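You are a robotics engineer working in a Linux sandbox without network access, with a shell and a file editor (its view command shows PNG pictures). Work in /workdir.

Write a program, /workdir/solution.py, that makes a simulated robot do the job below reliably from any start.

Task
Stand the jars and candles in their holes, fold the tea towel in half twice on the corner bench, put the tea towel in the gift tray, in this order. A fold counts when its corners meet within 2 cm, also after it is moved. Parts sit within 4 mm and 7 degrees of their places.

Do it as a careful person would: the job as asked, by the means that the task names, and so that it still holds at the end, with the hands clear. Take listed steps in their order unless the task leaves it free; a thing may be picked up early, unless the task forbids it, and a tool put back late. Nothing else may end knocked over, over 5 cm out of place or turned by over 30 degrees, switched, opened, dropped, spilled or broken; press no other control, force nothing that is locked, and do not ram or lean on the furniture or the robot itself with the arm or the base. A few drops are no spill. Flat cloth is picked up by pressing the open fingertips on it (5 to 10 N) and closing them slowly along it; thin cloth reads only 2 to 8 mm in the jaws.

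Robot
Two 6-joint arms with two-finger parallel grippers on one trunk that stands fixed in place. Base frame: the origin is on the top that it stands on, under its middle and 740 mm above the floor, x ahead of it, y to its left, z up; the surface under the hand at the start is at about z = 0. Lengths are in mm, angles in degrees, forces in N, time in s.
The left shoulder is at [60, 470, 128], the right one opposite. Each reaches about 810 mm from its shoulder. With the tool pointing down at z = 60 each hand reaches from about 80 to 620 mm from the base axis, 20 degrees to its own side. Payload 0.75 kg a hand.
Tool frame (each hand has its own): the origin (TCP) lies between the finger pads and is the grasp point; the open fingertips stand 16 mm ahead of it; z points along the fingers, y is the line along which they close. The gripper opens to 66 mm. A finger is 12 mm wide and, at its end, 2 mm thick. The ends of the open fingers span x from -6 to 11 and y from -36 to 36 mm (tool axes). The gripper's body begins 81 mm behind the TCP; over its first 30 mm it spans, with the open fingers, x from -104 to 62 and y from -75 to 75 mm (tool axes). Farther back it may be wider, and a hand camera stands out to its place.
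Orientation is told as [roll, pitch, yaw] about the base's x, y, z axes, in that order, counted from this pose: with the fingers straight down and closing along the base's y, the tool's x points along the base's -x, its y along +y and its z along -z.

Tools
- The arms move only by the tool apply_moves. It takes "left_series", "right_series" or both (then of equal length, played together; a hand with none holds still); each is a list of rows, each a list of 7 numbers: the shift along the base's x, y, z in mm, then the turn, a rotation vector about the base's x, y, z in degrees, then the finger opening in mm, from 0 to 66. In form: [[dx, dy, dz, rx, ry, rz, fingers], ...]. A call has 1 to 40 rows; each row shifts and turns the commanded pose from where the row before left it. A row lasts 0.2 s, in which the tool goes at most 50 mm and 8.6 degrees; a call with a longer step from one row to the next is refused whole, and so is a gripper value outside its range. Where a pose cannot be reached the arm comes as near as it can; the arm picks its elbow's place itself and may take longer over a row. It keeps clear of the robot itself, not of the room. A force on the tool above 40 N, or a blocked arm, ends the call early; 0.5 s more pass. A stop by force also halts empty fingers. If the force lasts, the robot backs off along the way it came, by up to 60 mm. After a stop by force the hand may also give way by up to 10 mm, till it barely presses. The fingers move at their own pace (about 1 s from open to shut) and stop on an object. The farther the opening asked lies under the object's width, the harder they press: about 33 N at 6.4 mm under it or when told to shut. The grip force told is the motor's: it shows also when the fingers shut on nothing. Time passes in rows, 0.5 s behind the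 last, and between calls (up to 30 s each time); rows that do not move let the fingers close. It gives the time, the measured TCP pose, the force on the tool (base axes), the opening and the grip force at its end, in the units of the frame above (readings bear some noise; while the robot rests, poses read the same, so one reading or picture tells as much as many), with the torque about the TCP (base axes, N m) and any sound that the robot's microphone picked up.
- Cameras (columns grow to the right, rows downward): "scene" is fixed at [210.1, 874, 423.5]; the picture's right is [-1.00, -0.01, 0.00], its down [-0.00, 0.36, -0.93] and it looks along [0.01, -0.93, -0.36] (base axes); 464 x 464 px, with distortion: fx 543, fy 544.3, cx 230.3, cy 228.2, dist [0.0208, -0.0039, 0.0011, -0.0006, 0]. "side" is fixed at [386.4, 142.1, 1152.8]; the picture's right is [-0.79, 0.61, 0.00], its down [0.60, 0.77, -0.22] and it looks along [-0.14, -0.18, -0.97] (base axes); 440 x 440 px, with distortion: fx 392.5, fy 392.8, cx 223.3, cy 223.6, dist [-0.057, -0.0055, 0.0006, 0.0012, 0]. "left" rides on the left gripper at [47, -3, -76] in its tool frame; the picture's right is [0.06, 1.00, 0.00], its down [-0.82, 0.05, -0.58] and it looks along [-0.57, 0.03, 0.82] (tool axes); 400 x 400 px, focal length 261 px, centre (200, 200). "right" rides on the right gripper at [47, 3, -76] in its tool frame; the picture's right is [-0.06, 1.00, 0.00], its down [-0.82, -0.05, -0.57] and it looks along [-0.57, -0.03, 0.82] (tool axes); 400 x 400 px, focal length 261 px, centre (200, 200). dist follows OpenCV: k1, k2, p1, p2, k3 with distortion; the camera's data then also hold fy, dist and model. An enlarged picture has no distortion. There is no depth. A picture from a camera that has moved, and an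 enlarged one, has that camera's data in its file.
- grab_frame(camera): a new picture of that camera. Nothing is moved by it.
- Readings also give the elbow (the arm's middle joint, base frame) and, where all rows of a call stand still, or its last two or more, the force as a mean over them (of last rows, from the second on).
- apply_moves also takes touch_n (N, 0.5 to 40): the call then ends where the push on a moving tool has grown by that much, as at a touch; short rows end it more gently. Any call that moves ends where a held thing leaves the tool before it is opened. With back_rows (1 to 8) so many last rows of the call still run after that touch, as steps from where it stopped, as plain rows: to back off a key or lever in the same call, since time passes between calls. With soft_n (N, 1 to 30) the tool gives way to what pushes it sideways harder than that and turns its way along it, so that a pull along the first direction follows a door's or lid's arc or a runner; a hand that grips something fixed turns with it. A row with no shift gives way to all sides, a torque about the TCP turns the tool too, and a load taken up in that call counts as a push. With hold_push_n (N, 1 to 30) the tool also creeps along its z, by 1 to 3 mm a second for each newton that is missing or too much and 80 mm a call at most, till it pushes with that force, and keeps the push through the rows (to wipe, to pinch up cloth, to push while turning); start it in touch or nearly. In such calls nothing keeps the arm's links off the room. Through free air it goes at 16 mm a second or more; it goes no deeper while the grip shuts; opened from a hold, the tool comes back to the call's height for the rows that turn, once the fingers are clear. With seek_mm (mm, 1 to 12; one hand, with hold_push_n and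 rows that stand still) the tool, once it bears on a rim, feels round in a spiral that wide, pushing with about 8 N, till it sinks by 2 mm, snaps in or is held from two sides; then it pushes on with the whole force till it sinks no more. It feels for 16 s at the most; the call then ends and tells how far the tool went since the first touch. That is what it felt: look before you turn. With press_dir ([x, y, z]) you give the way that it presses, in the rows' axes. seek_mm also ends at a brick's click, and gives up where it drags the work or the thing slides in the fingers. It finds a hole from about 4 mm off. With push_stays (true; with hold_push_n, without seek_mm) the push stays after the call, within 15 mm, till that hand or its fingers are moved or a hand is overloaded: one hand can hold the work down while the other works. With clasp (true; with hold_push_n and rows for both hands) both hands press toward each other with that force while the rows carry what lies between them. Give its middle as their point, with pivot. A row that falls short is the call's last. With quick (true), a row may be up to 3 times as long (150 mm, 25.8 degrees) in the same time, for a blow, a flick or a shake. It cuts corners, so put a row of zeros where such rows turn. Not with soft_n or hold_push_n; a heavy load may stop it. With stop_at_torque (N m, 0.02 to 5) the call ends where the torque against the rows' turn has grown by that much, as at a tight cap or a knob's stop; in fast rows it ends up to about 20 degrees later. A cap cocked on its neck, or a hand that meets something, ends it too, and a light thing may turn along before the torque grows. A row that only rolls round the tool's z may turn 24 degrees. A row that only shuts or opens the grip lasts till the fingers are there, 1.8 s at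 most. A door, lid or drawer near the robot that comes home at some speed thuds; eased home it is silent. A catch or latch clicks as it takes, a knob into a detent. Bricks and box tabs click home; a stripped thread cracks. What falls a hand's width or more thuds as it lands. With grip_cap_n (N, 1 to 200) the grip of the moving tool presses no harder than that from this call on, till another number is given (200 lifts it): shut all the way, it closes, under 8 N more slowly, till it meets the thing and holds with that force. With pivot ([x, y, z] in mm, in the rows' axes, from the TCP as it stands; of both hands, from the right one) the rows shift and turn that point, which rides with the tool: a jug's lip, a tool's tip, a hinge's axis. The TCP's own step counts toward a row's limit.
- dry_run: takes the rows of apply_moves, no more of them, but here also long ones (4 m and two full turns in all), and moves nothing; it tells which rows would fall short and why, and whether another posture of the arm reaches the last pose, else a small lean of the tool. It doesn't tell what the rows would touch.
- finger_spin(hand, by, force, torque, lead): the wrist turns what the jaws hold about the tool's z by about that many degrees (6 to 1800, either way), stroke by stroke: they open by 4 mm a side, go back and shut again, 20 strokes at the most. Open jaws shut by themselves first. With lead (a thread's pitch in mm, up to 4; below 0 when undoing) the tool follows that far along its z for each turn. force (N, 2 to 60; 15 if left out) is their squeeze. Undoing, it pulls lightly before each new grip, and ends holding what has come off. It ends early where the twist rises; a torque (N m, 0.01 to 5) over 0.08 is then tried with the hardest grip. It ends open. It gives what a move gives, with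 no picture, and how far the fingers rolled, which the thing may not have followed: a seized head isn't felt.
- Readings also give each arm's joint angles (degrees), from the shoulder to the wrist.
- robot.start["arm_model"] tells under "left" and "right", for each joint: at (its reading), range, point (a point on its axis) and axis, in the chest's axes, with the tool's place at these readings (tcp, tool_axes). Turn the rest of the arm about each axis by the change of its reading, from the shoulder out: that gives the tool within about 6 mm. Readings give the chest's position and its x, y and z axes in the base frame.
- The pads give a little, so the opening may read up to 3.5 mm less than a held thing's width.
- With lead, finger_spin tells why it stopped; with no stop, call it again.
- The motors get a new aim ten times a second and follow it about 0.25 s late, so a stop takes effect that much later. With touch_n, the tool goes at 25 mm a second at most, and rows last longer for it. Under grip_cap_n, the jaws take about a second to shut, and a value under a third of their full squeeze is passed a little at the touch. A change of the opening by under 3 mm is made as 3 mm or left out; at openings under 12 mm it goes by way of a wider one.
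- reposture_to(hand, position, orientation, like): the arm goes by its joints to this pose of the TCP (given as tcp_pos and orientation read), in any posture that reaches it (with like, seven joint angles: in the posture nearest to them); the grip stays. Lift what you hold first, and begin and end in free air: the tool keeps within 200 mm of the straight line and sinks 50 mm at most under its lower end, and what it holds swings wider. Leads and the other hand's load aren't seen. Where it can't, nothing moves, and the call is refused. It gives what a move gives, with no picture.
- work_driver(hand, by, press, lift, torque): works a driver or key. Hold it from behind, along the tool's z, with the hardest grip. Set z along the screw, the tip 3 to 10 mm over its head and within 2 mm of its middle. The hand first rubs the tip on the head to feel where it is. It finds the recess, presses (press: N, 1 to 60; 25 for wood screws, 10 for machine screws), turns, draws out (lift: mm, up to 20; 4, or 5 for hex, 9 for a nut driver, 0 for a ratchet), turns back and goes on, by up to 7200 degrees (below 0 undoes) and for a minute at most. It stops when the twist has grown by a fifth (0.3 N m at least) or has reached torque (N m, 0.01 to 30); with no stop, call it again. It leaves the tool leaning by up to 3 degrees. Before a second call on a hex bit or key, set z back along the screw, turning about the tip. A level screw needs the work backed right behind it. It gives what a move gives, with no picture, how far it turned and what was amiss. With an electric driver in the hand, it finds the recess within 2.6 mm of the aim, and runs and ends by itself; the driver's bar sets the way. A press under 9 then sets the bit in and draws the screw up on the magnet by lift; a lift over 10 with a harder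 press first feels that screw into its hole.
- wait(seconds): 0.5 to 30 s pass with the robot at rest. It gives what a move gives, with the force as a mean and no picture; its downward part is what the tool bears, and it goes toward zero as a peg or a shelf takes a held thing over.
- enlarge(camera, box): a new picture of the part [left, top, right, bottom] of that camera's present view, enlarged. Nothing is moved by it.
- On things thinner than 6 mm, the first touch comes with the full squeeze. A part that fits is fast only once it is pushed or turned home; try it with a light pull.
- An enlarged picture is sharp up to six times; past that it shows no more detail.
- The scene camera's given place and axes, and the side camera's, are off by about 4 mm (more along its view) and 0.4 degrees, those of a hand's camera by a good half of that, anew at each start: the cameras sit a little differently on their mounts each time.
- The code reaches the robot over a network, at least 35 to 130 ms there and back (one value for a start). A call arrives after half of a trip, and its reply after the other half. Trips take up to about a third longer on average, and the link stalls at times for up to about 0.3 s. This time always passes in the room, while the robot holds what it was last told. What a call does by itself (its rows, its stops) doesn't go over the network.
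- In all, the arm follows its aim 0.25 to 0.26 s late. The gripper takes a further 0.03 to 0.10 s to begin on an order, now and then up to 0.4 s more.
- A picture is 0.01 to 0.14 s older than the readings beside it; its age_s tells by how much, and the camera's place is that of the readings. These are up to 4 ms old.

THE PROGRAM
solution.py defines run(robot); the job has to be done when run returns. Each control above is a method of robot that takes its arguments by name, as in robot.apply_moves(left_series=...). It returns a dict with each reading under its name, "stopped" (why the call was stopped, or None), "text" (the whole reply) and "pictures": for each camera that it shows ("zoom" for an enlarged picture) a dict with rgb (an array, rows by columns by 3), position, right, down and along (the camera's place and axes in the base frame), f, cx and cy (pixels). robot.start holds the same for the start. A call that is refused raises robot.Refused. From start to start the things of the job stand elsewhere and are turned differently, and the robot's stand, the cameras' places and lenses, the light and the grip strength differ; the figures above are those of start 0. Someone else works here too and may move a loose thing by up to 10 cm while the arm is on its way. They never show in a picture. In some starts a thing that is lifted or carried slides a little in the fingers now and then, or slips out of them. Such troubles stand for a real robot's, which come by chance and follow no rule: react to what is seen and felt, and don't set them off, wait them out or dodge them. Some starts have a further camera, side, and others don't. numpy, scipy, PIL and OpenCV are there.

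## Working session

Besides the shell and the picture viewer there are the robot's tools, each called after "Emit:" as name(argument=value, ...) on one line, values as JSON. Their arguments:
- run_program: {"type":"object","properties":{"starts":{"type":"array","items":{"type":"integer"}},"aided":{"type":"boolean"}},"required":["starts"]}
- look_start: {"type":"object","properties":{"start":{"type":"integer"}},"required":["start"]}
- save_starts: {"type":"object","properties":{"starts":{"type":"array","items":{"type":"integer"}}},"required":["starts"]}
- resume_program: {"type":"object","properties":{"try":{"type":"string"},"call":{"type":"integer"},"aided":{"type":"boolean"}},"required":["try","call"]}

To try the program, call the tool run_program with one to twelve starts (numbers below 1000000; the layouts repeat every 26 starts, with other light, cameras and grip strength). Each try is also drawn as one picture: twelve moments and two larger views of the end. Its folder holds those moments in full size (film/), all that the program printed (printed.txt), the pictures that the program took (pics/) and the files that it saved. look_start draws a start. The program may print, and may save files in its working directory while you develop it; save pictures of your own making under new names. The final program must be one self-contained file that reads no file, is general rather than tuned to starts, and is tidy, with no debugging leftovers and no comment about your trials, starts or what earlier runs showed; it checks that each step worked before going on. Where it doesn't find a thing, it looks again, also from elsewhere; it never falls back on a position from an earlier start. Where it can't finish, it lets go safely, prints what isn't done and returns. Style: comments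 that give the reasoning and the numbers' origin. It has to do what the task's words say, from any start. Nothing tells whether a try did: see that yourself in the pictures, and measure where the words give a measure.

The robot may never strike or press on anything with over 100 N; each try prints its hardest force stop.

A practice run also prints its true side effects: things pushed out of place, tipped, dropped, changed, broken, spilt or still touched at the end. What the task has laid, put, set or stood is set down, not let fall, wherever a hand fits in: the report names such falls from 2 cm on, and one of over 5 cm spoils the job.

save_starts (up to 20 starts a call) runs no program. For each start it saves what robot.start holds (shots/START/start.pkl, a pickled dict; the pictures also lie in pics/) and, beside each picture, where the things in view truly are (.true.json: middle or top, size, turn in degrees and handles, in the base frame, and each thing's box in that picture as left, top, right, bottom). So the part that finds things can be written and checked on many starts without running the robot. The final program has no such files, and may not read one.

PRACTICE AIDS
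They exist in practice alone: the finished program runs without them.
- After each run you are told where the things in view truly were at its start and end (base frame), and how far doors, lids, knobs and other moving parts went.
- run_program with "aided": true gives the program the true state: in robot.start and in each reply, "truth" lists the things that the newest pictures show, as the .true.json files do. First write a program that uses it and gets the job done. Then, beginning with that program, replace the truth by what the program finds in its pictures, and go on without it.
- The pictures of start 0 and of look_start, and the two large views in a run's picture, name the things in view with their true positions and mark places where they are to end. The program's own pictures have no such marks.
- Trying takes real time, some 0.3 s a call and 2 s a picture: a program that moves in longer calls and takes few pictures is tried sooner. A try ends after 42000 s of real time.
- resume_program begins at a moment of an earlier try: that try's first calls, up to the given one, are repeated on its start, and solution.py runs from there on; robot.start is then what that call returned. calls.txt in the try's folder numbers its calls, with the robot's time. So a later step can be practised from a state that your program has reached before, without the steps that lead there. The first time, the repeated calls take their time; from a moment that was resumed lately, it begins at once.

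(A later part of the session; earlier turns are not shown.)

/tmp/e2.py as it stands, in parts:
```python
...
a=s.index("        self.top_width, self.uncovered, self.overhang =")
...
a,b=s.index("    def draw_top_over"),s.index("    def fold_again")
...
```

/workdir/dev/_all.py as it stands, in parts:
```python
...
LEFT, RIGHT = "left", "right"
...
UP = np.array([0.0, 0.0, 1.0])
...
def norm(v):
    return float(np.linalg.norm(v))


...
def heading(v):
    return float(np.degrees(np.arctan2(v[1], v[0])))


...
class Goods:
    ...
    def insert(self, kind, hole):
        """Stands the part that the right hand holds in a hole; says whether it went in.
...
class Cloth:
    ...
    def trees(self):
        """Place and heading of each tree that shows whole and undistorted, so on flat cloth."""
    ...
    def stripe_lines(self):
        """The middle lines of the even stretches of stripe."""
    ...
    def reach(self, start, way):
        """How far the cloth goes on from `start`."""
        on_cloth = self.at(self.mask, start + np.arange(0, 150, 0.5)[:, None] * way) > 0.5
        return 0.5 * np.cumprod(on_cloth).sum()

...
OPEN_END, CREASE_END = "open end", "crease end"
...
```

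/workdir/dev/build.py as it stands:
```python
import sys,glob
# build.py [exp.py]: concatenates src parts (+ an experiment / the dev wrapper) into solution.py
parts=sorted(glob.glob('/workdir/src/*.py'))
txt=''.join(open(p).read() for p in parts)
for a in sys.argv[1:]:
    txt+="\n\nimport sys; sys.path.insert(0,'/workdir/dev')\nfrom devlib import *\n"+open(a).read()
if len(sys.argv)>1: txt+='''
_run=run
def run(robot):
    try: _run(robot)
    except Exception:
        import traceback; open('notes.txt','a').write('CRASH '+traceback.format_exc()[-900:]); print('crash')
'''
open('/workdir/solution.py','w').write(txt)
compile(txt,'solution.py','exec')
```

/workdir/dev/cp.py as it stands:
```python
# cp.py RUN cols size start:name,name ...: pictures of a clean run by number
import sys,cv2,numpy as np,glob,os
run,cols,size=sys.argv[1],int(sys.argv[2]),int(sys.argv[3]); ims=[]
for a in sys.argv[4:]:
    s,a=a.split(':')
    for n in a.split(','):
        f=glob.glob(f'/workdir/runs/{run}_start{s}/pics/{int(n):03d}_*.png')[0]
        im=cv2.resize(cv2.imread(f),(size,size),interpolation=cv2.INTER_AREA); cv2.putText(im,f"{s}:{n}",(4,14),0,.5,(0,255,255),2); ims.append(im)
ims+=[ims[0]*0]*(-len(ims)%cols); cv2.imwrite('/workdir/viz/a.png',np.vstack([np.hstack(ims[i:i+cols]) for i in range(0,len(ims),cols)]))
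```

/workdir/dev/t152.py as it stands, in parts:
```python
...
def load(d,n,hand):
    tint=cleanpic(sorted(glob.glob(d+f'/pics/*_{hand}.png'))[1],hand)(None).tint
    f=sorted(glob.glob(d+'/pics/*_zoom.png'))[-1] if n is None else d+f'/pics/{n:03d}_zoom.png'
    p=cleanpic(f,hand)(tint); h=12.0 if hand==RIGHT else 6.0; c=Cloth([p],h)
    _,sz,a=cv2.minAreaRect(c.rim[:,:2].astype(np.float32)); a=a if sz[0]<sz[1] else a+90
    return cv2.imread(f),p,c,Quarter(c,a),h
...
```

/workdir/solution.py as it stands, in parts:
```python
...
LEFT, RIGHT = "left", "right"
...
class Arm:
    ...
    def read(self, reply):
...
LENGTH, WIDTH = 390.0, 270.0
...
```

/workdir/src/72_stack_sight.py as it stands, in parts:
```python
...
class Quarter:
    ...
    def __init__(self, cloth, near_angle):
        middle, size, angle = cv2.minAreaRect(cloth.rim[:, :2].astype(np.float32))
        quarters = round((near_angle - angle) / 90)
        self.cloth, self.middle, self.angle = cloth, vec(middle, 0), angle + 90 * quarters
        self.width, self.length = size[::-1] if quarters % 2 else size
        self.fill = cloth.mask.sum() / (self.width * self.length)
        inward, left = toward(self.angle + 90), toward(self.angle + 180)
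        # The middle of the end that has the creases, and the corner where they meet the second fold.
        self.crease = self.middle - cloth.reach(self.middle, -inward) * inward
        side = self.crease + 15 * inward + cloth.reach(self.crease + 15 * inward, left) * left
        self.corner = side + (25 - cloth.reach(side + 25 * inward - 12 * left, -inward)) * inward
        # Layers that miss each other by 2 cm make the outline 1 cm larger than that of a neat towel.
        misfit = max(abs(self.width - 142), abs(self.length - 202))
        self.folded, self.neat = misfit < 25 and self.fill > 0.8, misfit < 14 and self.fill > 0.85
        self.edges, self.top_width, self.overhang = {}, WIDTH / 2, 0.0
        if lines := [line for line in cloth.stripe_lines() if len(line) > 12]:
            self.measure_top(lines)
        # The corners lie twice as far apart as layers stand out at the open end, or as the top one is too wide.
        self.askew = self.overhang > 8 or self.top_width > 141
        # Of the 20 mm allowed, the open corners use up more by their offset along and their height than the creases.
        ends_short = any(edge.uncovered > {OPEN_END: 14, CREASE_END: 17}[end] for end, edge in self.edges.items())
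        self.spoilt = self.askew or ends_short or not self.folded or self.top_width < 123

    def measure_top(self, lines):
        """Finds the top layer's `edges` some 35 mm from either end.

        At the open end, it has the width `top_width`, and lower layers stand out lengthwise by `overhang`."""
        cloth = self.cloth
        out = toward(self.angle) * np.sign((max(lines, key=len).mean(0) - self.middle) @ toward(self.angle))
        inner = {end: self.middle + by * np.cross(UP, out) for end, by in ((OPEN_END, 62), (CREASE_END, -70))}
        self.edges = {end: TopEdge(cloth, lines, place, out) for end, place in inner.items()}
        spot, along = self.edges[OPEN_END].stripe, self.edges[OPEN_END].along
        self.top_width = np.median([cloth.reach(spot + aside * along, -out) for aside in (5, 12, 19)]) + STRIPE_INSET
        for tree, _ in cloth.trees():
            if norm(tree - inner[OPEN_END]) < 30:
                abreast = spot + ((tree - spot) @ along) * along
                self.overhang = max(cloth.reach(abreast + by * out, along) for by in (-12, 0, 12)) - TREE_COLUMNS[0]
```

```bash
cd /workdir; cat > dev/t155.py <<'E'
# crease-end measures on the last pictures of clean runs
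import sys; sys.path.insert(0,'/workdir/dev')
from t152 import *
def more(c,q):
    e=q.edges[CREASE_END]; al=q.edges[OPEN_END].along; out=e.out
    inner=q.middle-70*np.cross(UP,out)
    lines=[l for l in c.stripe_lines() if len(l)>12]
    line=min(lines,key=lambda line: np.linalg.norm(line-inner,axis=1).min())
    end=line[(line@al).argmin()]
    bare=max(c.reach(end+by*out,-al) for by in (-12,0,12))
    under=np.nan; ts=sorted([t for t,_ in c.trees()],key=lambda t:t@al)
    for t in ts:
        if norm(t-inner)<35:
            ab=e.stripe+((t-e.stripe)@al)*al
            under=max(c.reach(ab+by*out,-al) for by in (-12,0,12))-32.5
    pitch=norm(ts[-1]-ts[0])/(len(ts)-1) if len(ts)>1 else np.nan
    return bare,under,pitch,heading(al)
if __name__=='__main__':
  for d in sorted(sum((glob.glob(f'/workdir/runs/{r}_start*') for r in sys.argv[1:]),[])):
    zs=[int(os.path.basename(f)[:-9]) for f in glob.glob(d+'/pics/*_zoom.png')]; zs.sort()
    s=d[-12:]
    for n in zs[-2:]:
        try:
            im,p,c,q,h=load(d,n,RIGHT)
            s+=' | %4d over %4.1f unc %5.1f cr %5.1f len %3.0f'%(n,q.overhang,q.edges[OPEN_END].uncovered,q.edges[CREASE_END].uncovered,q.length)+' bare %4.1f under %4.1f pitch %4.1f al %4.0f'%more(c,q)
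        except Exception as ex: s+=' | %d %r'%(n,ex)
    print(s,flush=True)
E
sed -i '2a import os' dev/t155.py; (python3 dev/t155.py 163 167 168 > /tmp/a.txt &  python3 dev/t155.py 169 170 > /tmp/b.txt; wait); cat /tmp/a.txt /tmp/b.txt; grep -l "judge(14" -r dev /tmp/*.py 2>/dev/null
```

```text
163_start110 |  650 over  7.5 unc   7.4 cr   7.9 len 204 bare  6.0 under  3.5 pitch 64.2 al  -61 |  654 over  6.5 unc   6.9 cr   8.4 len 203 bare  4.5 under  3.5 pitch 64.3 al  -60
163_start111 |  555 over 13.5 unc   7.9 cr  12.4 len 214 bare  5.0 under  7.0 pitch 65.1 al  -93 |  559 over 13.5 unc   8.4 cr  12.9 len 214 bare  4.0 under  6.5 pitch 65.2 al  -94
163_start112 |  485 over  3.5 unc   8.9 cr   7.9 len 203 bare  4.5 under  6.0 pitch 64.8 al -110 |  496 over  3.0 unc   8.9 cr   7.9 len 203 bare  2.0 under  5.5 pitch 64.7 al -110
163_start114 |  581 over  4.5 unc   6.4 cr  10.9 len 199 bare  1.0 under  2.5 pitch 63.6 al  -44 |  605 over  6.0 unc   6.4 cr  10.9 len 200 bare  3.0 under  3.5 pitch 63.5 al  -46
163_start115 |  603 over  3.0 unc  11.9 cr   4.9 len 203 bare  3.5 under  5.0 pitch 65.3 al  -83 |  613 over  5.0 unc   0.4 cr   4.4 len 202 bare  6.0 under  3.0 pitch 63.8 al  -87
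163_start116 |  605 over  3.0 unc   6.9 cr   0.9 len 208 bare  5.0 under  9.5 pitch 65.9 al -176 |  616 over  2.5 unc   6.9 cr   0.9 len 206 bare  5.0 under  9.0 pitch 65.6 al -176
163_start117 |  783 over  2.5 unc   5.4 cr   1.4 len 205 bare  3.0 under  6.5 pitch 65.9 al -151 |  797 over  2.0 unc   4.9 cr   1.4 len 205 bare  0.5 under  6.5 pitch 65.9 al -151
163_start118 |  486 over  4.0 unc   7.9 cr   6.4 len 202 bare  2.5 under  6.5 pitch 64.2 al  -87 |  497 over  3.0 unc   7.4 cr   1.9 len 200 bare  1.5 under  6.0 pitch 63.9 al  -93
163_start119 |  516 over  9.5 unc   6.4 cr   7.9 len 209 bare  2.5 under  4.0 pitch 65.7 al -119 |  520 over  9.0 unc   7.4 cr   8.4 len 210 bare  1.0 under  4.0 pitch 65.7 al -119
163_start120 |  567 over  3.5 unc   8.4 cr   3.9 len 208 bare  0.5 under  7.0 pitch 66.6 al  -89 |  590 over  3.5 unc   7.9 cr   2.9 len 211 bare  1.0 under  9.5 pitch 66.9 al  -93
167_start131 |  750 over  3.0 unc   7.9 cr   2.9 len 214 bare 13.5 under 15.5 pitch 65.8 al -120 |  762 over  2.5 unc   8.4 cr   2.4 len 212 bare 11.5 under 13.5 pitch 65.7 al -120
167_start132 |  594 over  5.0 unc   4.9 cr  10.4 len 203 bare  1.5 under  1.5 pitch 65.2 al  -76 |  613 over  5.5 unc   3.4 cr   9.9 len 205 bare  4.5 under  2.5 pitch 65.4 al  -77
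167_start133 |  619 over  0.5 unc   8.9 cr   7.4 len 206 bare  4.0 under  9.0 pitch 66.3 al -177 |  631 over  1.0 unc   7.9 cr   6.9 len 206 bare  5.0 under  9.5 pitch 66.3 al -179
167_start134 |  968 over  0.0 unc   5.9 cr   0.9 len 203 bare 15.0 under 10.5 pitch 63.9 al  147 |  987 over -0.5 unc   5.9 cr   0.9 len 205 bare 16.0 under 12.0 pitch 63.9 al  144
167_start135 |  593 over  6.5 unc   1.4 cr  11.9 len 205 bare  5.5 under  4.5 pitch 65.2 al -142 |  605 over  6.5 unc   1.4 cr  10.9 len 206 bare  3.5 under  5.5 pitch 65.2 al -142
167_start136 |  486 over  4.5 unc   8.4 cr  16.9 len 201 bare  3.0 under -0.5 pitch 64.0 al  -62 |  498 over  4.0 unc   8.9 cr  16.9 len 202 bare  3.5 under  2.0 pitch 64.4 al  -60
167_start137 |  573 over  6.5 unc   6.4 cr   6.9 len 205 bare  2.5 under  5.0 pitch 64.7 al  -93 |  577 over  6.5 unc   5.9 cr   6.9 len 204 bare  4.5 under  4.5 pitch 64.6 al  -93
167_start138 |  485 over  3.0 unc   6.9 cr   5.9 len 202 bare  2.0 under  5.5 pitch 64.5 al -112 |  496 over  3.0 unc   6.9 cr   5.4 len 202 bare  4.5 under  5.5 pitch 64.5 al -113
167_start139 |  542 over  6.5 unc   8.4 cr  15.4 len 202 bare  5.0 under  3.0 pitch 64.0 al  -27 |  555 over  6.0 unc   8.9 cr  14.9 len 202 bare  1.5 under  4.0 pitch 64.0 al  -23
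167_start140 |  545 over  4.0 unc   4.4 cr   3.9 len 203 bare  1.0 under  4.0 pitch 65.3 al  -37 |  567 over  3.0 unc   4.9 cr   3.4 len 203 bare  4.5 under  4.5 pitch 65.2 al  -36
168_start141 |  546 over  0.5 unc   9.4 cr   5.4 len 204 bare  7.0 under 10.0 pitch 64.4 al  -90 |  567 over  0.0 unc   8.9 cr  -0.1 len 201 bare  5.0 under  8.0 pitch 63.9 al  -84
168_start142 |  600 over  3.5 unc   7.4 cr   2.4 len 204 bare  2.0 under  9.0 pitch 64.3 al -177 |  612 over  2.5 unc   5.4 cr   1.9 len 204 bare  2.5 under  9.5 pitch 64.2 al -177
168_start143 |  559 over  3.5 unc   0.9 cr   0.4 len 204 bare  5.5 under  3.0 pitch 65.1 al -154 |  570 over  3.0 unc   1.4 cr   0.9 len 201 bare  3.0 under  3.5 pitch 64.6 al -153
168_start144 |  556 over  5.0 unc   7.9 cr   8.9 len 202 bare  6.5 under  5.0 pitch 63.5 al  -94 |  568 over  4.0 unc   7.4 cr   6.4 len 200 bare  3.0 under  2.0 pitch 63.3 al -100
168_start145 |  524 over  5.0 unc   6.4 cr   2.4 len 211 bare  8.5 under  7.0 pitch 66.5 al -111 |  536 over  3.5 unc   5.9 cr   2.4 len 209 bare  8.0 under  8.5 pitch 65.7 al -106
168_start146 |  564 over  4.0 unc   0.9 cr   2.4 len 202 bare  3.0 under  3.0 pitch 64.8 al  -95 |  577 over  4.0 unc   1.4 cr   2.4 len 206 bare  5.0 under  4.0 pitch 65.5 al  -94
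168_start147 |  621 over  5.5 unc   8.4 cr   1.9 len 205 bare  8.0 under  6.5 pitch 64.2 al   -6 |  632 over  5.0 unc   8.4 cr   3.4 len 205 bare  5.5 under  7.0 pitch 64.2 al   -6
168_start148 |  481 over  5.0 unc   8.4 cr   4.9 len 209 bare  8.5 under  8.5 pitch 65.3 al   10 |  485 over  5.0 unc   8.4 cr   5.9 len 209 bare  5.5 under  8.0 pitch 65.4 al   10
168_start149 |  509 over  1.5 unc   6.9 cr   0.9 len 202 bare  5.0 under  9.0 pitch 64.1 al  180 |  527 over  1.5 unc   6.9 cr   0.9 len 201 bare  5.0 under  8.5 pitch 63.8 al  180
168_start150 |  515 over  2.0 unc   5.4 cr  -0.1 len 205 bare 11.5 under 11.0 pitch 64.1 al -100 |  527 over  2.0 unc   5.9 cr   0.9 len 205 bare 12.5 under 11.5 pitch 64.0 al  -98
169_start151 |  516 over  5.5 unc   2.9 cr  12.4 len 205 bare  4.0 under  3.5 pitch 65.7 al  -81 |  528 over  6.0 unc   4.4 cr  12.4 len 206 bare  1.0 under  3.5 pitch 65.7 al  -81
169_start152 |  649 over  4.0 unc   6.9 cr   1.4 len 210 bare 10.5 under  9.5 pitch 64.3 al  -21 |  660 over  4.0 unc   8.9 cr   1.4 len 206 bare 12.0 under 10.5 pitch 63.8 al  -22
169_start153 |  548 over  6.0 unc   5.4 cr   7.9 len 203 bare 11.0 under  5.5 pitch 63.2 al  -70 |  560 over  6.0 unc   6.4 cr   8.4 len 204 bare  8.5 under  5.5 pitch 63.5 al  -72
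169_start154 |  555 over  5.5 unc   6.9 cr   6.9 len 204 bare  7.0 under  5.5 pitch 63.1 al -119 |  577 over  5.0 unc   7.4 cr   1.9 len 206 bare  4.0 under  6.5 pitch 64.0 al -123
169_start155 |  579 over  1.5 unc   6.9 cr   1.4 len 201 bare  8.5 under  3.0 pitch 64.8 al  -19 |  598 over  2.5 unc   7.9 cr   1.4 len 207 bare  6.0 under  3.5 pitch 65.8 al  -23
169_start156 |  501 over  8.0 unc   3.4 cr   8.4 len 198 bare  4.0 under -0.5 pitch 63.3 al  -16 |  513 over  8.0 unc   4.9 cr   8.4 len 199 bare  3.5 under  0.0 pitch 63.4 al  -17
169_start157 |  589 over  6.0 unc   9.9 cr  21.9 len 200 bare  1.0 under -5.5 pitch 66.0 al -129 |  601 over  6.5 unc   9.4 cr  21.9 len 200 bare  4.5 under -7.0 pitch 66.8 al -129
169_start158 |  943 over  3.5 unc  -0.1 cr  -0.1 len 200 bare  5.0 under  6.5 pitch 62.5 al  -85 |  961 over  5.0 unc  -0.1 cr   0.9 len 203 bare  4.0 under  7.5 pitch 63.2 al  -86
169_start159 |  628 over  5.5 unc   8.9 cr  23.9 len 200 bare 15.0 under -10.5 pitch 67.8 al  172 |  639 over  5.0 unc   8.4 cr  24.4 len 200 bare 15.0 under -9.5 pitch 67.5 al  169
169_start160 |  893 over  3.5 unc   4.9 cr  -0.6 len 199 bare  5.0 under  0.0 pitch 65.0 al  138 |  911 over  4.0 unc   5.4 cr  -0.1 len 199 bare  5.0 under  nan pitch 64.4 al  135
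170_start161 |  657 over  4.0 unc   1.9 cr   1.9 len 205 bare  4.0 under  5.0 pitch 65.1 al -138 |  669 over  4.5 unc   1.4 cr   1.9 len 205 bare  3.0 under  6.5 pitch 64.8 al -138
170_start162 |  534 over  4.0 unc   8.9 cr   6.9 len 198 bare 12.0 under  4.5 pitch 62.4 al  -60 |  538 over  4.0 unc   7.9 cr   7.4 len 198 bare 10.5 under  5.0 pitch 62.4 al  -60
170_start163 |  495 over  4.0 unc   3.4 cr   7.4 len 201 bare  5.0 under  4.5 pitch 64.1 al  -98 |  499 over  4.0 unc   2.9 cr   7.9 len 201 bare  4.5 under  5.0 pitch 64.1 al  -98
170_start166 |  862 over  4.0 unc   5.9 cr  10.4 len 199 bare  1.5 under  3.0 pitch 64.2 al  -43 |  875 over  4.0 unc   5.4 cr  10.9 len 200 bare  1.0 under  3.5 pitch 64.2 al  -43
170_start173 |  499 over  3.5 unc   8.4 cr   4.9 len 202 bare 12.0 under  7.0 pitch 62.7 al   -9 |  511 over  5.0 unc   6.9 cr   6.4 len 205 bare 14.0 under  9.0 pitch 62.9 al   -6
170_start174 |  851 over  3.0 unc   8.4 cr   3.4 len 209 bare 14.0 under 13.0 pitch 64.5 al   16 |  855 over  3.0 unc   8.9 cr   2.4 len 209 bare 15.0 under 13.0 pitch 64.4 al   15
170_start177 |  485 over  2.5 unc   5.4 cr   1.9 len 204 bare  8.0 under  4.5 pitch 65.2 al  -78 |  499 over  3.5 unc   5.4 cr   1.4 len 205 bare 10.0 under  5.0 pitch 65.3 al  -79
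170_start183 |  562 over  4.5 unc   3.9 cr   0.4 len 204 bare  1.5 under  5.5 pitch 64.7 al -114 |  575 over  4.0 unc   3.9 cr   0.9 len 205 bare  1.0 under  6.0 pitch 64.9 al -113
170_start184 |  595 over  4.5 unc   2.4 cr   3.9 len 201 bare 29.0 under  1.5 pitch 64.2 al  -74 |  620 over  5.0 unc   2.9 cr -12.1 len 205 bare 29.5 under  2.5 pitch 65.1 al  -72
170_start185 |  638 over  3.5 unc   6.4 cr   0.9 len 209 bare  1.5 under 10.0 pitch 65.7 al -173 |  649 over  3.5 unc   5.9 cr   1.4 len 208 bare  5.5 under  9.5 pitch 65.4 al -174
dev/judge.py
```

```bash
cd /workdir; python3 dev/cp.py 170 5 320 174:411,412,429,487,496,651,652,678,679,693,694,709,710,730,747; cat dev/t151.py; sed -n '/def flat_layers/,$p' src/80_spread.py
```

```text
# ears of all flat views in clean runs
import sys; sys.path.insert(0,'/workdir/dev')
from t134 import *
for d in sorted(sum((glob.glob(f'/workdir/runs/{r}_start*') for r in sys.argv[1:]),[])):
    zs=[int(f.split('/')[-1][:3]) for f in sorted(glob.glob(d+'/pics/*_zoom.png'))]
    tint={h:cleanpic(sorted(glob.glob(d+f'/pics/*_{h}.png'))[1],h)(None).tint for h in HANDS}
    sp=Spreader.__new__(Spreader); sp.lane_angle=0.0; out=[]
    for n in zs:
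        if n<200 or n+1 not in zs: continue
        ps=[cleanpic(d+f'/pics/{n+i:03d}_zoom.png',h)(tint[h]) for i,h in enumerate(HANDS)]
        ls=[sp.flat_side(h,ps) for h in HANDS]
        if all(ls): out.append('%d%s[%.0f %.0f]'%(n,'U' if ls[0].face_up(Cloth(ps[:1])) else 'D',ls[0].ear,ls[1].ear))
    print(d.split('/')[-1],*out,flush=True)
    def flat_layers(self, cloth):
        """The flat towel as each hand sees it, or None."""
        layers = {hand: self.flat_side(hand, cloth.pictures) for hand in HANDS}
        return layers if all(layers.values()) else None

    def open_ear(self, hand, layer):
        """Takes this hand's near corner, which is turned up, by its tip and bends it the other way.

        Merely pressed flat, it would spring up again. Says whether there was a tip to take."""
        side, body = SIDE[hand], self.body
        corner, inward = on_bench(layer.at(0, side * WIDTH / 2)), unit(layer.u - side * layer.v)
        # A dog-ear stands on a line 14 mm in from the corner. The tip is carried in over the towel,
        # pointing backward, so that the cloth leaves the jaws in a sharp bend.
        steps = [(corner + along * inward + height * UP, roll) for along, height, roll in (
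            (14, 50, 0), (14, 7, 0), (40, 50, 20), (100, 65, 50),
            (155, 30, 50), (100, 65, 50), (35, 45, 50), (8, 18, 50))]
        ways = [(abs(lean), [tipped(hand, place, heading(inward), roll, [lean], 0, facing) for place, roll in steps])
                for lean in range(-20, 21, 10) for facing in (1, -1)]
        paths, short = self.site.best_ways({hand: ways}, 44)
        if short > 4:
            return False
        above, grip, *bend = paths[hand]
        body.travel({hand: above, OTHER[hand]: parked(OTHER[hand])}, opening=PINCH, height=100)
        body.settle({hand: grip}, speed=60)
        body.fingers([hand], [0, 0])
        if held := body.arm[hand].opening > 0.6:
            body.follow({hand: bend}, speed=80)
        body.fingers([hand], [24])
        body.move(hand, body.arm[hand].place + 60 * UP - 15 * inward)
        return held

    def choose_lane(self):
        self.lane_middle, self.lane_angle = self.site.lane()

    def survey(self):
        cloth = self.look()
        self.choose_lane()
        return cloth

    def clear_tray(self):
        """Draws the towel off the tray's holes if it lies on or near them; gives it as last seen."""
        for _ in range(5):
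            cloth = self.survey()
            holes = np.array([self.eyes.tray.to_base(at, 0) for _, at in HOLES])
            if cloth.distance(holes).min() > 42:
                return cloth
            to_holes = unit(holes[cloth.distance(holes).argmin()] - cloth.middle)
            if not self.first_drag([{LEFT: self.track(self.press_spot(cloth, toward(90)), self.far_left())},
                                    {RIGHT: self.track(self.press_spot(cloth, to_holes), self.in_lane(0, 10))}]):
                self.shake_out(cloth)
        raise Trouble("the tea towel cannot be taken off the tray")

    def spread(self):
        """Works on the towel till it lies flat in the lane, face up; gives its layers.

        A corner that the heap has bent under would stay so in the folds. Hung from its near end,
        the towel turns over, end for end; that corner then stands up and can be mended."""
        far_end_bent, widened, hangs, edge_hangs, flats, mends = False, False, 0, 0, 0, 0
        remedies = cycle((self.pull_apart, self.pull_apart, self.shake_out))
        for _ in range(45):
            cloth = self.survey()
            if self.eyes.tray.distance(cloth.middle) < 0 and self.take_out(cloth):
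                continue
            layers = self.flat_layers(cloth)
            face_down = layers and not layers[LEFT].face_up(cloth)
            if layers:
                hand, mends = max(HANDS, key=lambda hand: layers[hand].ear), mends + 1
                # Face up, a hem that is still wavy from the heap takes up to 10 mm off a sound corner.
                least = 3.5 * mends if face_down else 12
                if layers[hand].ear > least and mends < 4 and self.open_ear(hand, layers[hand]):
                    continue
            if layers and not face_down:
                flats += 1
                if flats > 3 or not far_end_bent and all(layer.ear < 18 for layer in layers.values()):
                    return layers
            # The end by which the towel has hung lies at the far side, folded over.
            corners, outward = open_corners(cloth), toward(0) * (-0.3 if self.has_hung else 0.05)
            hangs = 0 if layers else hangs
            pairs = end_pairs(corners, outward) if cloth.span > 290 and hangs < 3 else []
            narrow = pairs and norm(pairs[0][0].at(40) - pairs[0][1].at(40)) < 150
            if widened := narrow and not widened and self.widen(pairs[0]):
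                continue
            if hung := next(filter(self.hang_out, pairs[:2]), None):
                far_end_bent, hangs, mends = not face_down and not all(corner.square for corner in hung), hangs + 1, 0
            elif edge_hangs < 2 and self.hang_by_edge(cloth):
                hangs, edge_hangs = 0, edge_hangs + 1
            elif next(remedies)(cloth):
                hangs = edge_hangs = 0
        raise Trouble("the tea towel cannot be spread out")
```

View /workdir/viz/a.png

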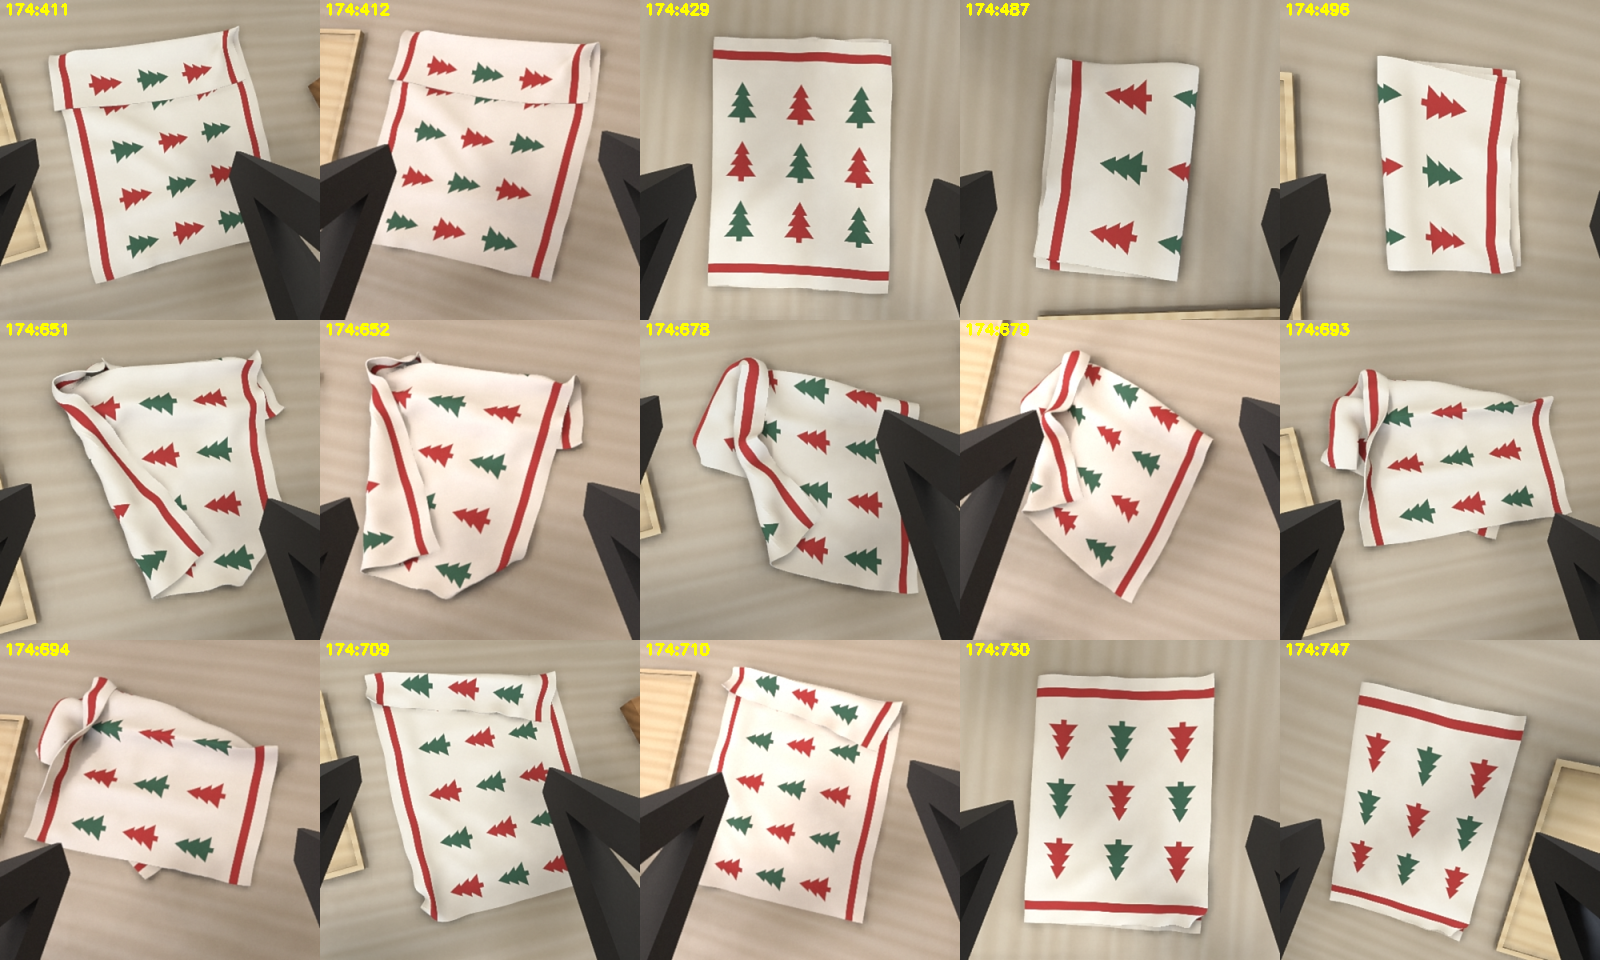

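```bash
cd /workdir; sed -n '/def flat_side/,/def flat_layers/p' src/80_spread.py; (python3 dev/t151.py 170 169 > /tmp/a.txt &  python3 dev/t151.py 167 168 > /tmp/b.txt; wait); cat /tmp/b.txt /tmp/a.txt; python3 - <<'E'
import cv2,numpy as np
def crop(n,x,y,r=32):
    im=cv2.imread(f'runs/170_start174/pics/{n}_zoom.png'); x,y=int(x*1.25),int(y*1.25)
    im=cv2.copyMakeBorder(im,50,50,50,50,cv2.BORDER_REPLICATE); x+=50;y+=50
    c=im[y-r:y+r,x-r:x+r].astype(float); c=np.clip((c/np.percentile(c,97))**2.5*240,0,255).astype(np.uint8)
    return cv2.resize(c,(360,360),interpolation=cv2.INTER_CUBIC)
cv2.imwrite('viz/a.png',np.hstack([crop(709,115,265),crop(730,235,280),crop(747,180,285)]))
E
```

```text
    def flat_side(self, hand, pictures):
        """The towel as this hand sees it, counted from its near end, if the hand's side of it lies flat.

        The far end may be folded over, as long as that leaves the middle free for a pinch."""
        cloth, side = Cloth([picture for picture in pictures if picture.hand == hand]), SIDE[hand]
        found = top_layer(cloth, toward(self.lane_angle))
        if found is None or len(found.own) < 6 or abs(wrap(found.angle - self.lane_angle)) > 18:
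            return None
        # A wavy hem may keep the first column of trees from being found.
        for layer in (found, found.counted_from(TREE_COLUMNS[0] - TREE_COLUMNS[1])):
            ends = [cloth.reach(layer.at(20, side * v), -layer.u) - 20 for v in (32, 100)]
            length = 230 + cloth.reach(layer.at(230, side * 100), layer.u)
            us = np.arange(20, 221, 5)
            hem = cloth.at(cloth.mask, layer.at(us, side * (WIDTH / 2 - 8)))
            stripe = cloth.at(grow(cloth.red, 2), layer.at(us, side * (WIDTH / 2 - STRIPE_INSET)))
            if (np.abs(ends).max() < 11 and length > 290 and min(hem.mean(), stripe.mean()) > 0.88
                    and TREE_COLUMNS[2] <= layer.own[:, 0].max() <= TREE_COLUMNS[-1]):
                to_corner = cloth.reach(layer.at(25, side * (WIDTH / 2 - 25)), unit(side * layer.v - layer.u))
                layer.ear = 25 * np.sqrt(2) - to_corner
                return layer
        return None

    def flat_layers(self, cloth):
167_start131 370U[6 2] 387D[-1 2] 403U[5 3] 415U[3 2] 572D[2 4] 593U[2 4] 606U[1 3]
167_start132 399U[7 1] 415D[2 4] 427D[3 -1] 443U[4 5] 470U[2 -1] 483U[3 -4]
167_start133 449U[7 1] 465D[-0 7] 478D[0 4] 494U[1 1] 508U[1 0]
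167_start134 365U[4 5] 381D[-1 11] 393D[-2 1] 409U[1 5] 423U[1 4] 826D[0 5] 847U[15 6] 860U[14 4]
167_start135 392U[9 3] 440D[-1 17] 454D[1 5] 470U[1 2] 482U[1 -0]
167_start136 360U[7 -1] 374U[4 -2]
167_start137 402U[7 4] 417U[3 3]
167_start138 355U[5 0] 369U[3 1] 382U[3 1]
167_start139 381U[19 2] 397D[2 13] 409D[2 -0] 425U[2 5] 438U[3 -1]
167_start140 409U[8 -0] 421U[5 -1] 435U[4 -1]
168_start141 387U[6 1] 403D[-1 27] 415D[-1 0] 431U[2 2] 445U[2 -3]
168_start142 433U[10 2] 449D[3 6] 461D[3 3] 477U[4 7] 489U[3 -0]
168_start143 388U[6 3] 404D[1 29] 417D[1 1] 433U[5 5] 446U[4 -1]
168_start144 406U[6 -2] 420U[3 -2] 435U[5 -4]
168_start145 365U[8 7] 381D[2 17] 393D[1 4] 409U[2 6] 422U[1 -1]
168_start146 380U[7 5] 396D[-0 9] 408D[-0 1] 424U[4 7] 438U[2 7]
168_start147 471U[21 1] 487D[2 14] 508U[17 2] 521U[13 2]
168_start148 357U[9 5] 370U[6 5]
168_start149 362U[5 1] 378D[-2 5] 394U[1 7] 407U[0 -1]
168_start150 353U[9 3] 369D[1 19] 381D[3 1] 397U[1 6] 411U[0 5]
169_start151 358U[7 1] 374D[3 3] 390U[5 3] 403U[3 -2]
169_start152 366U[9 1] 379U[5 1] 450D[1 5] 462D[1 1] 478U[5 2] 491U[4 -2] 505U[3 -0] 518U[3 -4]
169_start153 378U[7 5] 424U[2 4] 437U[2 -2]
169_start154 382D[-1 4] 415D[-1 1] 431U[1 3] 443U[1 4]
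169_start155 393U[6 1] 409D[-1 8] 422D[-0 0] 438U[3 -1]
169_start156 375U[9 5] 389U[3 5]
169_start157 396U[8 2] 412D[1 10] 424D[-1 4] 440U[3 2] 454U[2 -4]
169_start158 375U[11 1] 391D[1 17] 403D[1 4] 427D[-0 4] 439D[-0 4] 455U[2 2] 468U[2 -2] 481U[1 -0] 494U[3 -3] 806D[1 4] 822U[2 -1] 834U[2 -3]
169_start159 449U[7 -1] 465D[-1 5] 476D[-1 2] 492U[2 3] 505U[2 -2]
169_start160 365U[6 4] 381D[0 5] 393D[0 -1] 409U[2 2] 422U[1 -0] 724D[1 1] 739U[-2 2]
170_start161 444U[8 2] 460D[-1 18] 472D[-1 4] 507D[-0 6] 518D[1 5] 534U[0 5] 547U[1 3]
170_start162 365U[8 0] 381D[-0 12] 393D[-0 3] 409U[2 1] 422U[2 -1]
170_start163 353U[7 1] 365U[3 0] 380U[3 -0]
170_start166 379U[10 2] 392U[4 1] 679D[-0 1] 694U[10 2] 721U[7 -1] 734U[14 -2]
170_start173 359U[8 -3] 373U[3 -3]
170_start174 353U[7 2] 369D[2 7] 382D[0 -0] 399U[3 4] 411U[2 -2] 709U[18 2]
170_start177 358U[6 1] 372U[4 -3]
170_start183 390D[1 5] 426U[3 3] 439U[1 4]
170_start184 406U[10 1] 422D[0 4] 434D[0 1] 450U[4 5]
170_start185 410U[6 1] 426D[-0 15] 438D[-0 7] 454U[3 1] 470D[-0 6] 481D[-1 1] 497U[2 2] 511U[2 -1] 523U[-0 -1] 537U[1 -2]
```

View /workdir/viz/a.png

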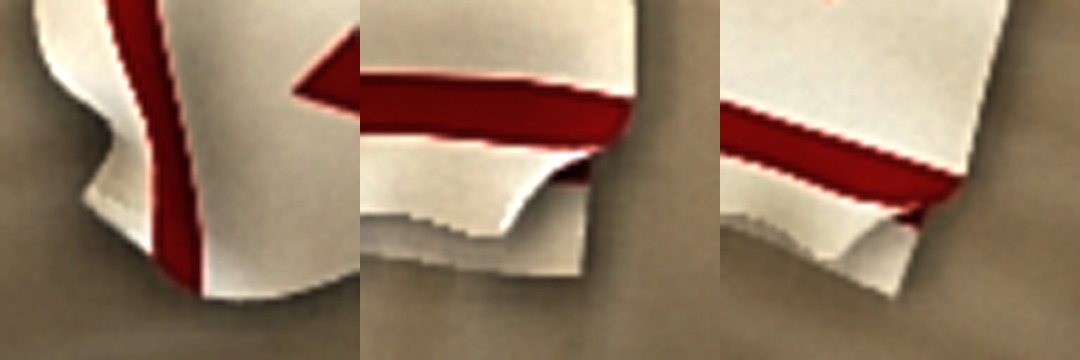

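```bash
cd /workdir; python3 - <<'E'
def sub(f,a,b):
    s=open(f).read(); assert s.count(a)==1,(f,a); open(f,'w').write(s.replace(a,b))
f='src/80_spread.py'
sub(f,'''        remedies = cycle((self.pull_apart, self.pull_apart, self.shake_out))
        for _ in range(45):''','''        remedies = cycle((self.pull_apart, self.pull_apart, self.shake_out))
        # Face up, a hem that is still wavy from the heap takes up to 10 mm off a sound corner; a dog-ear takes 14.
        sound = 12
        for _ in range(45):''')
sub(f,'''                # Face up, a hem that is still wavy from the heap takes up to 10 mm off a sound corner.
                least = 3.5 * mends if face_down else 12
''','''                least = 3.5 * mends if face_down else sound
''')
sub(f,"all(layer.ear < 18 for layer","all(layer.ear < sound for layer")
f='src/72_stack_sight.py'
sub(f,"self.edges, self.top_width, self.overhang = {}, WIDTH / 2, 0.0","self.edges, self.top_width, self.overhang, self.curl = {}, WIDTH / 2, 0.0, 0.0")
sub(f,'''        self.askew = self.overhang > 8 or self.top_width > 141
''','''        # At the creases, they lie about three quarters of a curl's length apart.
        self.askew = self.overhang > 8 or self.top_width > 141 or self.curl > 23
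''')
sub(f,'''        At the open end, it has the width `top_width`, and lower layers stand out lengthwise by `overhang`."""''',
'''        At the open end, it has the width `top_width`, and lower layers stand out lengthwise by `overhang`.
        At the creases, its stripe is bent or missing over the length `curl`."""''')
sub(f,'''        for tree, _ in cloth.trees():
            if norm(tree - inner[OPEN_END]) < 30:''','''        self.curl = cloth.reach(min(np.vstack(lines), key=lambda point: point @ along), -along)
        for tree, _ in cloth.trees():
            if norm(tree - inner[OPEN_END]) < 30:''')
E
cp solution.py /workdir/solution_170.py.bak; python3 dev/build.py; python3 dev/lint.py; awk 'length>120' solution.py
cat > dev/t156.py <<'E'
# curl on all quarter pictures of clean runs
import sys,os; sys.path.insert(0,'/workdir/dev')
from t152 import *
for d in sorted(sum((glob.glob(f'/workdir/runs/{r}_start*') for r in sys.argv[1:]),[])):
    zs=sorted(int(os.path.basename(f)[:-9]) for f in glob.glob(d+'/pics/*_zoom.png')); s=d[-12:]
    zs=[n for n in zs if n>300 and n+1 not in zs and n-1 not in zs]
    gaps=[i for i in range(1,len(zs)) if zs[i]-zs[i-1]>=30]
    first_bay=zs[gaps[-1]]
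    for n in zs[-9:]:
        try:
            hand=RIGHT if n>=first_bay else LEFT
            q=load(d,n,hand)[3]
            if q.folded: s+=' %d%s:%.0f'%(n,'R'*(hand==RIGHT),q.curl)
        except Exception as ex: pass
    print(s,flush=True)
E
(python3 dev/t156.py 163 167  > /tmp/a.txt &  python3 dev/t156.py 168 169 170 > /tmp/b.txt; wait); cat /tmp/a.txt /tmp/b.txt
```

```text
unused ['__init__']
unused local in_hand {'self'}
unused local shifts_seen {'self'}
163_start110 609:4 617:6 650R:6 654R:4
163_start111 483:0 491:2 521:5 555R:5 559R:4
163_start112 442:4 451:4 485R:4 496R:2
163_start114 529:4 537:4 571R:2 581R:1 605R:3
163_start115 551:3 561:4 570:4 603R:4 613R:6
163_start116 563:6 571:10 605R:5 616R:5
163_start117 742:2 750:5 783R:3 797R:0
163_start118 443:6 451:5 486R:2 497R:2
163_start119 474:1 483:5 516R:2 520R:1
163_start120 486:5 495:9 525:3 533:2 567R:0 590R:1
167_start131 679:1 687:4 717:3 750R:10 762R:6
167_start132 542:8 551:8 584R:2 594R:2 613R:4
167_start133 567:0 576:5 609R:6 619R:4 631R:5
167_start134 524:6 535:9 917:16 926:14 958R:10 968R:12 987R:14
167_start135 541:22 550:12 583R:5 593R:6 605R:4
167_start136 434:8 442:6 476R:1 486R:3 498R:4
167_start137 490:2 499:6 529:4 562R:4 573R:2 577R:4
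167_start138 442:5 451:4 485R:2 496R:4
167_start139 498:2 507:4 542R:5 555R:2
167_start140 503:4 511:4 545R:1 567R:4
168_start141 504:11 513:28 546R:7 567R:5
168_start142 548:6 559:9 567:11 600R:2 612R:2
168_start143 505:4 514:4 548R:4 559R:6 570R:3
168_start144 503:9 511:8 546R:4 556R:4 568R:3
168_start145 482:4 491:11 524R:8 536R:6
168_start146 512:4 520:7 553R:6 564R:3 577R:5
168_start147 580:2 588:4 621R:8 632R:6
168_start148 438:1 447:4 481R:8 485R:6
168_start149 467:3 475:6 509R:5 527R:5
168_start150 471:4 479:2 515R:10 527R:10
169_start151 464:6 472:9 506R:4 516R:4 528R:1
169_start152 577:3 586:4 616:2 649R:5 660R:4
169_start153 496:6 505:9 538R:4 548R:5 560R:6
169_start154 502:8 511:2 544R:3 555R:2 577R:4
169_start155 506:4 516:4 525:1 558R:11 569R:9 579R:8 598R:6
169_start156 448:4 457:3 491R:4 501R:4 513R:4
169_start157 527:16 537:14 546:16 579R:6 589R:1 601R:4
169_start158 596:4 606:5 891:4 900:13 932R:5 943R:5 961R:4
169_start159 564:4 573:11 607R:12 617R:10 628R:12 639R:10
169_start160 810:10 821:8 831:12 841:11 850:10 882R:2 893R:5 911R:5
170_start161 605:2 614:2 647R:1 657R:4 669R:3
170_start162 481:2 490:5 523R:8 534R:10 538R:8
170_start163 440:4 448:4 484R:6 495R:5 499R:4
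170_start166 800:4 810:2 819:4 852R:4 862R:2 875R:1
170_start173 435:3 445:6 454:4 489R:14 499R:12 511R:14
170_start174 780:4 790:4 800:2 808:6 841R:20 851R:6 855R:4
170_start177 432:6 441:4 475R:10 485R:8 499R:10
170_start183 498:24 509:16 517:5 552R:4 562R:2 575R:1
170_start184 523:27 533:21 541:35 575R:26 585R:38 595R:28 620R:30
170_start185 595:6 604:7 638R:2 649R:6
```

```bash
cd /workdir; python3 - <<'E'
def sub(f,a,b):
    s=open(f).read(); assert s.count(a)==1,(f,a); open(f,'w').write(s.replace(a,b))
f='src/72_stack_sight.py'
sub(f,'''        # At the creases, they lie about three quarters of a curl's length apart.
        self.askew = self.overhang > 8 or self.top_width > 141 or self.curl > 23
''','''        self.askew = self.overhang > 8 or self.top_width > 141
''')
sub(f,'''        self.spoilt = self.askew or ends_short or not self.folded or self.top_width < 123
''','''        # A curl takes the upper crease's corner off the lower one by some three quarters of its length.
        self.spoilt = self.askew or ends_short or not self.folded or self.top_width < 123 or self.curl > 23
''')
E
rm solution_170.py.bak; python3 dev/build.py; python3 dev/lint.py; awk 'length>120' solution.py; python3 -c "import solution"; diff -r src src_bak_170; cp -r src src_bak_171
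python3 -c "print([(s,s%26) for s in (164,165,167,168,169,170,171,172,175,176,178,179,180,181,182,186,187,188,189,190)])"
```

```text
unused ['__init__']
unused local in_hand {'self'}
unused local shifts_seen {'self'}
diff -r src/72_stack_sight.py src_bak_170/72_stack_sight.py
77c77
<         self.edges, self.top_width, self.overhang, self.curl = {}, WIDTH / 2, 0.0, 0.0
---
>         self.edges, self.top_width, self.overhang = {}, WIDTH / 2, 0.0
84,85c84
<         # A curl takes the upper crease's corner off the lower one by some three quarters of its length.
<         self.spoilt = self.askew or ends_short or not self.folded or self.top_width < 123 or self.curl > 23
---
>         self.spoilt = self.askew or ends_short or not self.folded or self.top_width < 123
90,91c89
<         At the open end, it has the width `top_width`, and lower layers stand out lengthwise by `overhang`.
<         At the creases, its stripe is bent or missing over the length `curl`."""
---
>         At the open end, it has the width `top_width`, and lower layers stand out lengthwise by `overhang`."""
98d95
<         self.curl = cloth.reach(min(np.vstack(lines), key=lambda point: point @ along), -along)
diff -r src/80_spread.py src_bak_170/80_spread.py
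480,481d479
<         # Face up, a hem that is still wavy from the heap takes up to 10 mm off a sound corner; a dog-ear takes 14.
<         sound = 12
490c488,489
<                 least = 3.5 * mends if face_down else sound
---
>                 # Face up, a hem that is still wavy from the heap takes up to 10 mm off a sound corner.
>                 least = 3.5 * mends if face_down else 12
495c494
<                 if flats > 3 or not far_end_bent and all(layer.ear < sound for layer in layers.values()):
---
>                 if flats > 3 or not far_end_bent and all(layer.ear < 18 for layer in layers.values()):
[(164, 8), (165, 9), (167, 11), (168, 12), (169, 13), (170, 14), (171, 15), (172, 16), (175, 19), (176, 20), (178, 22), (179, 23), (180, 24), (181, 25), (182, 0), (186, 4), (187, 5), (188, 6), (189, 7), (190, 8)]
```

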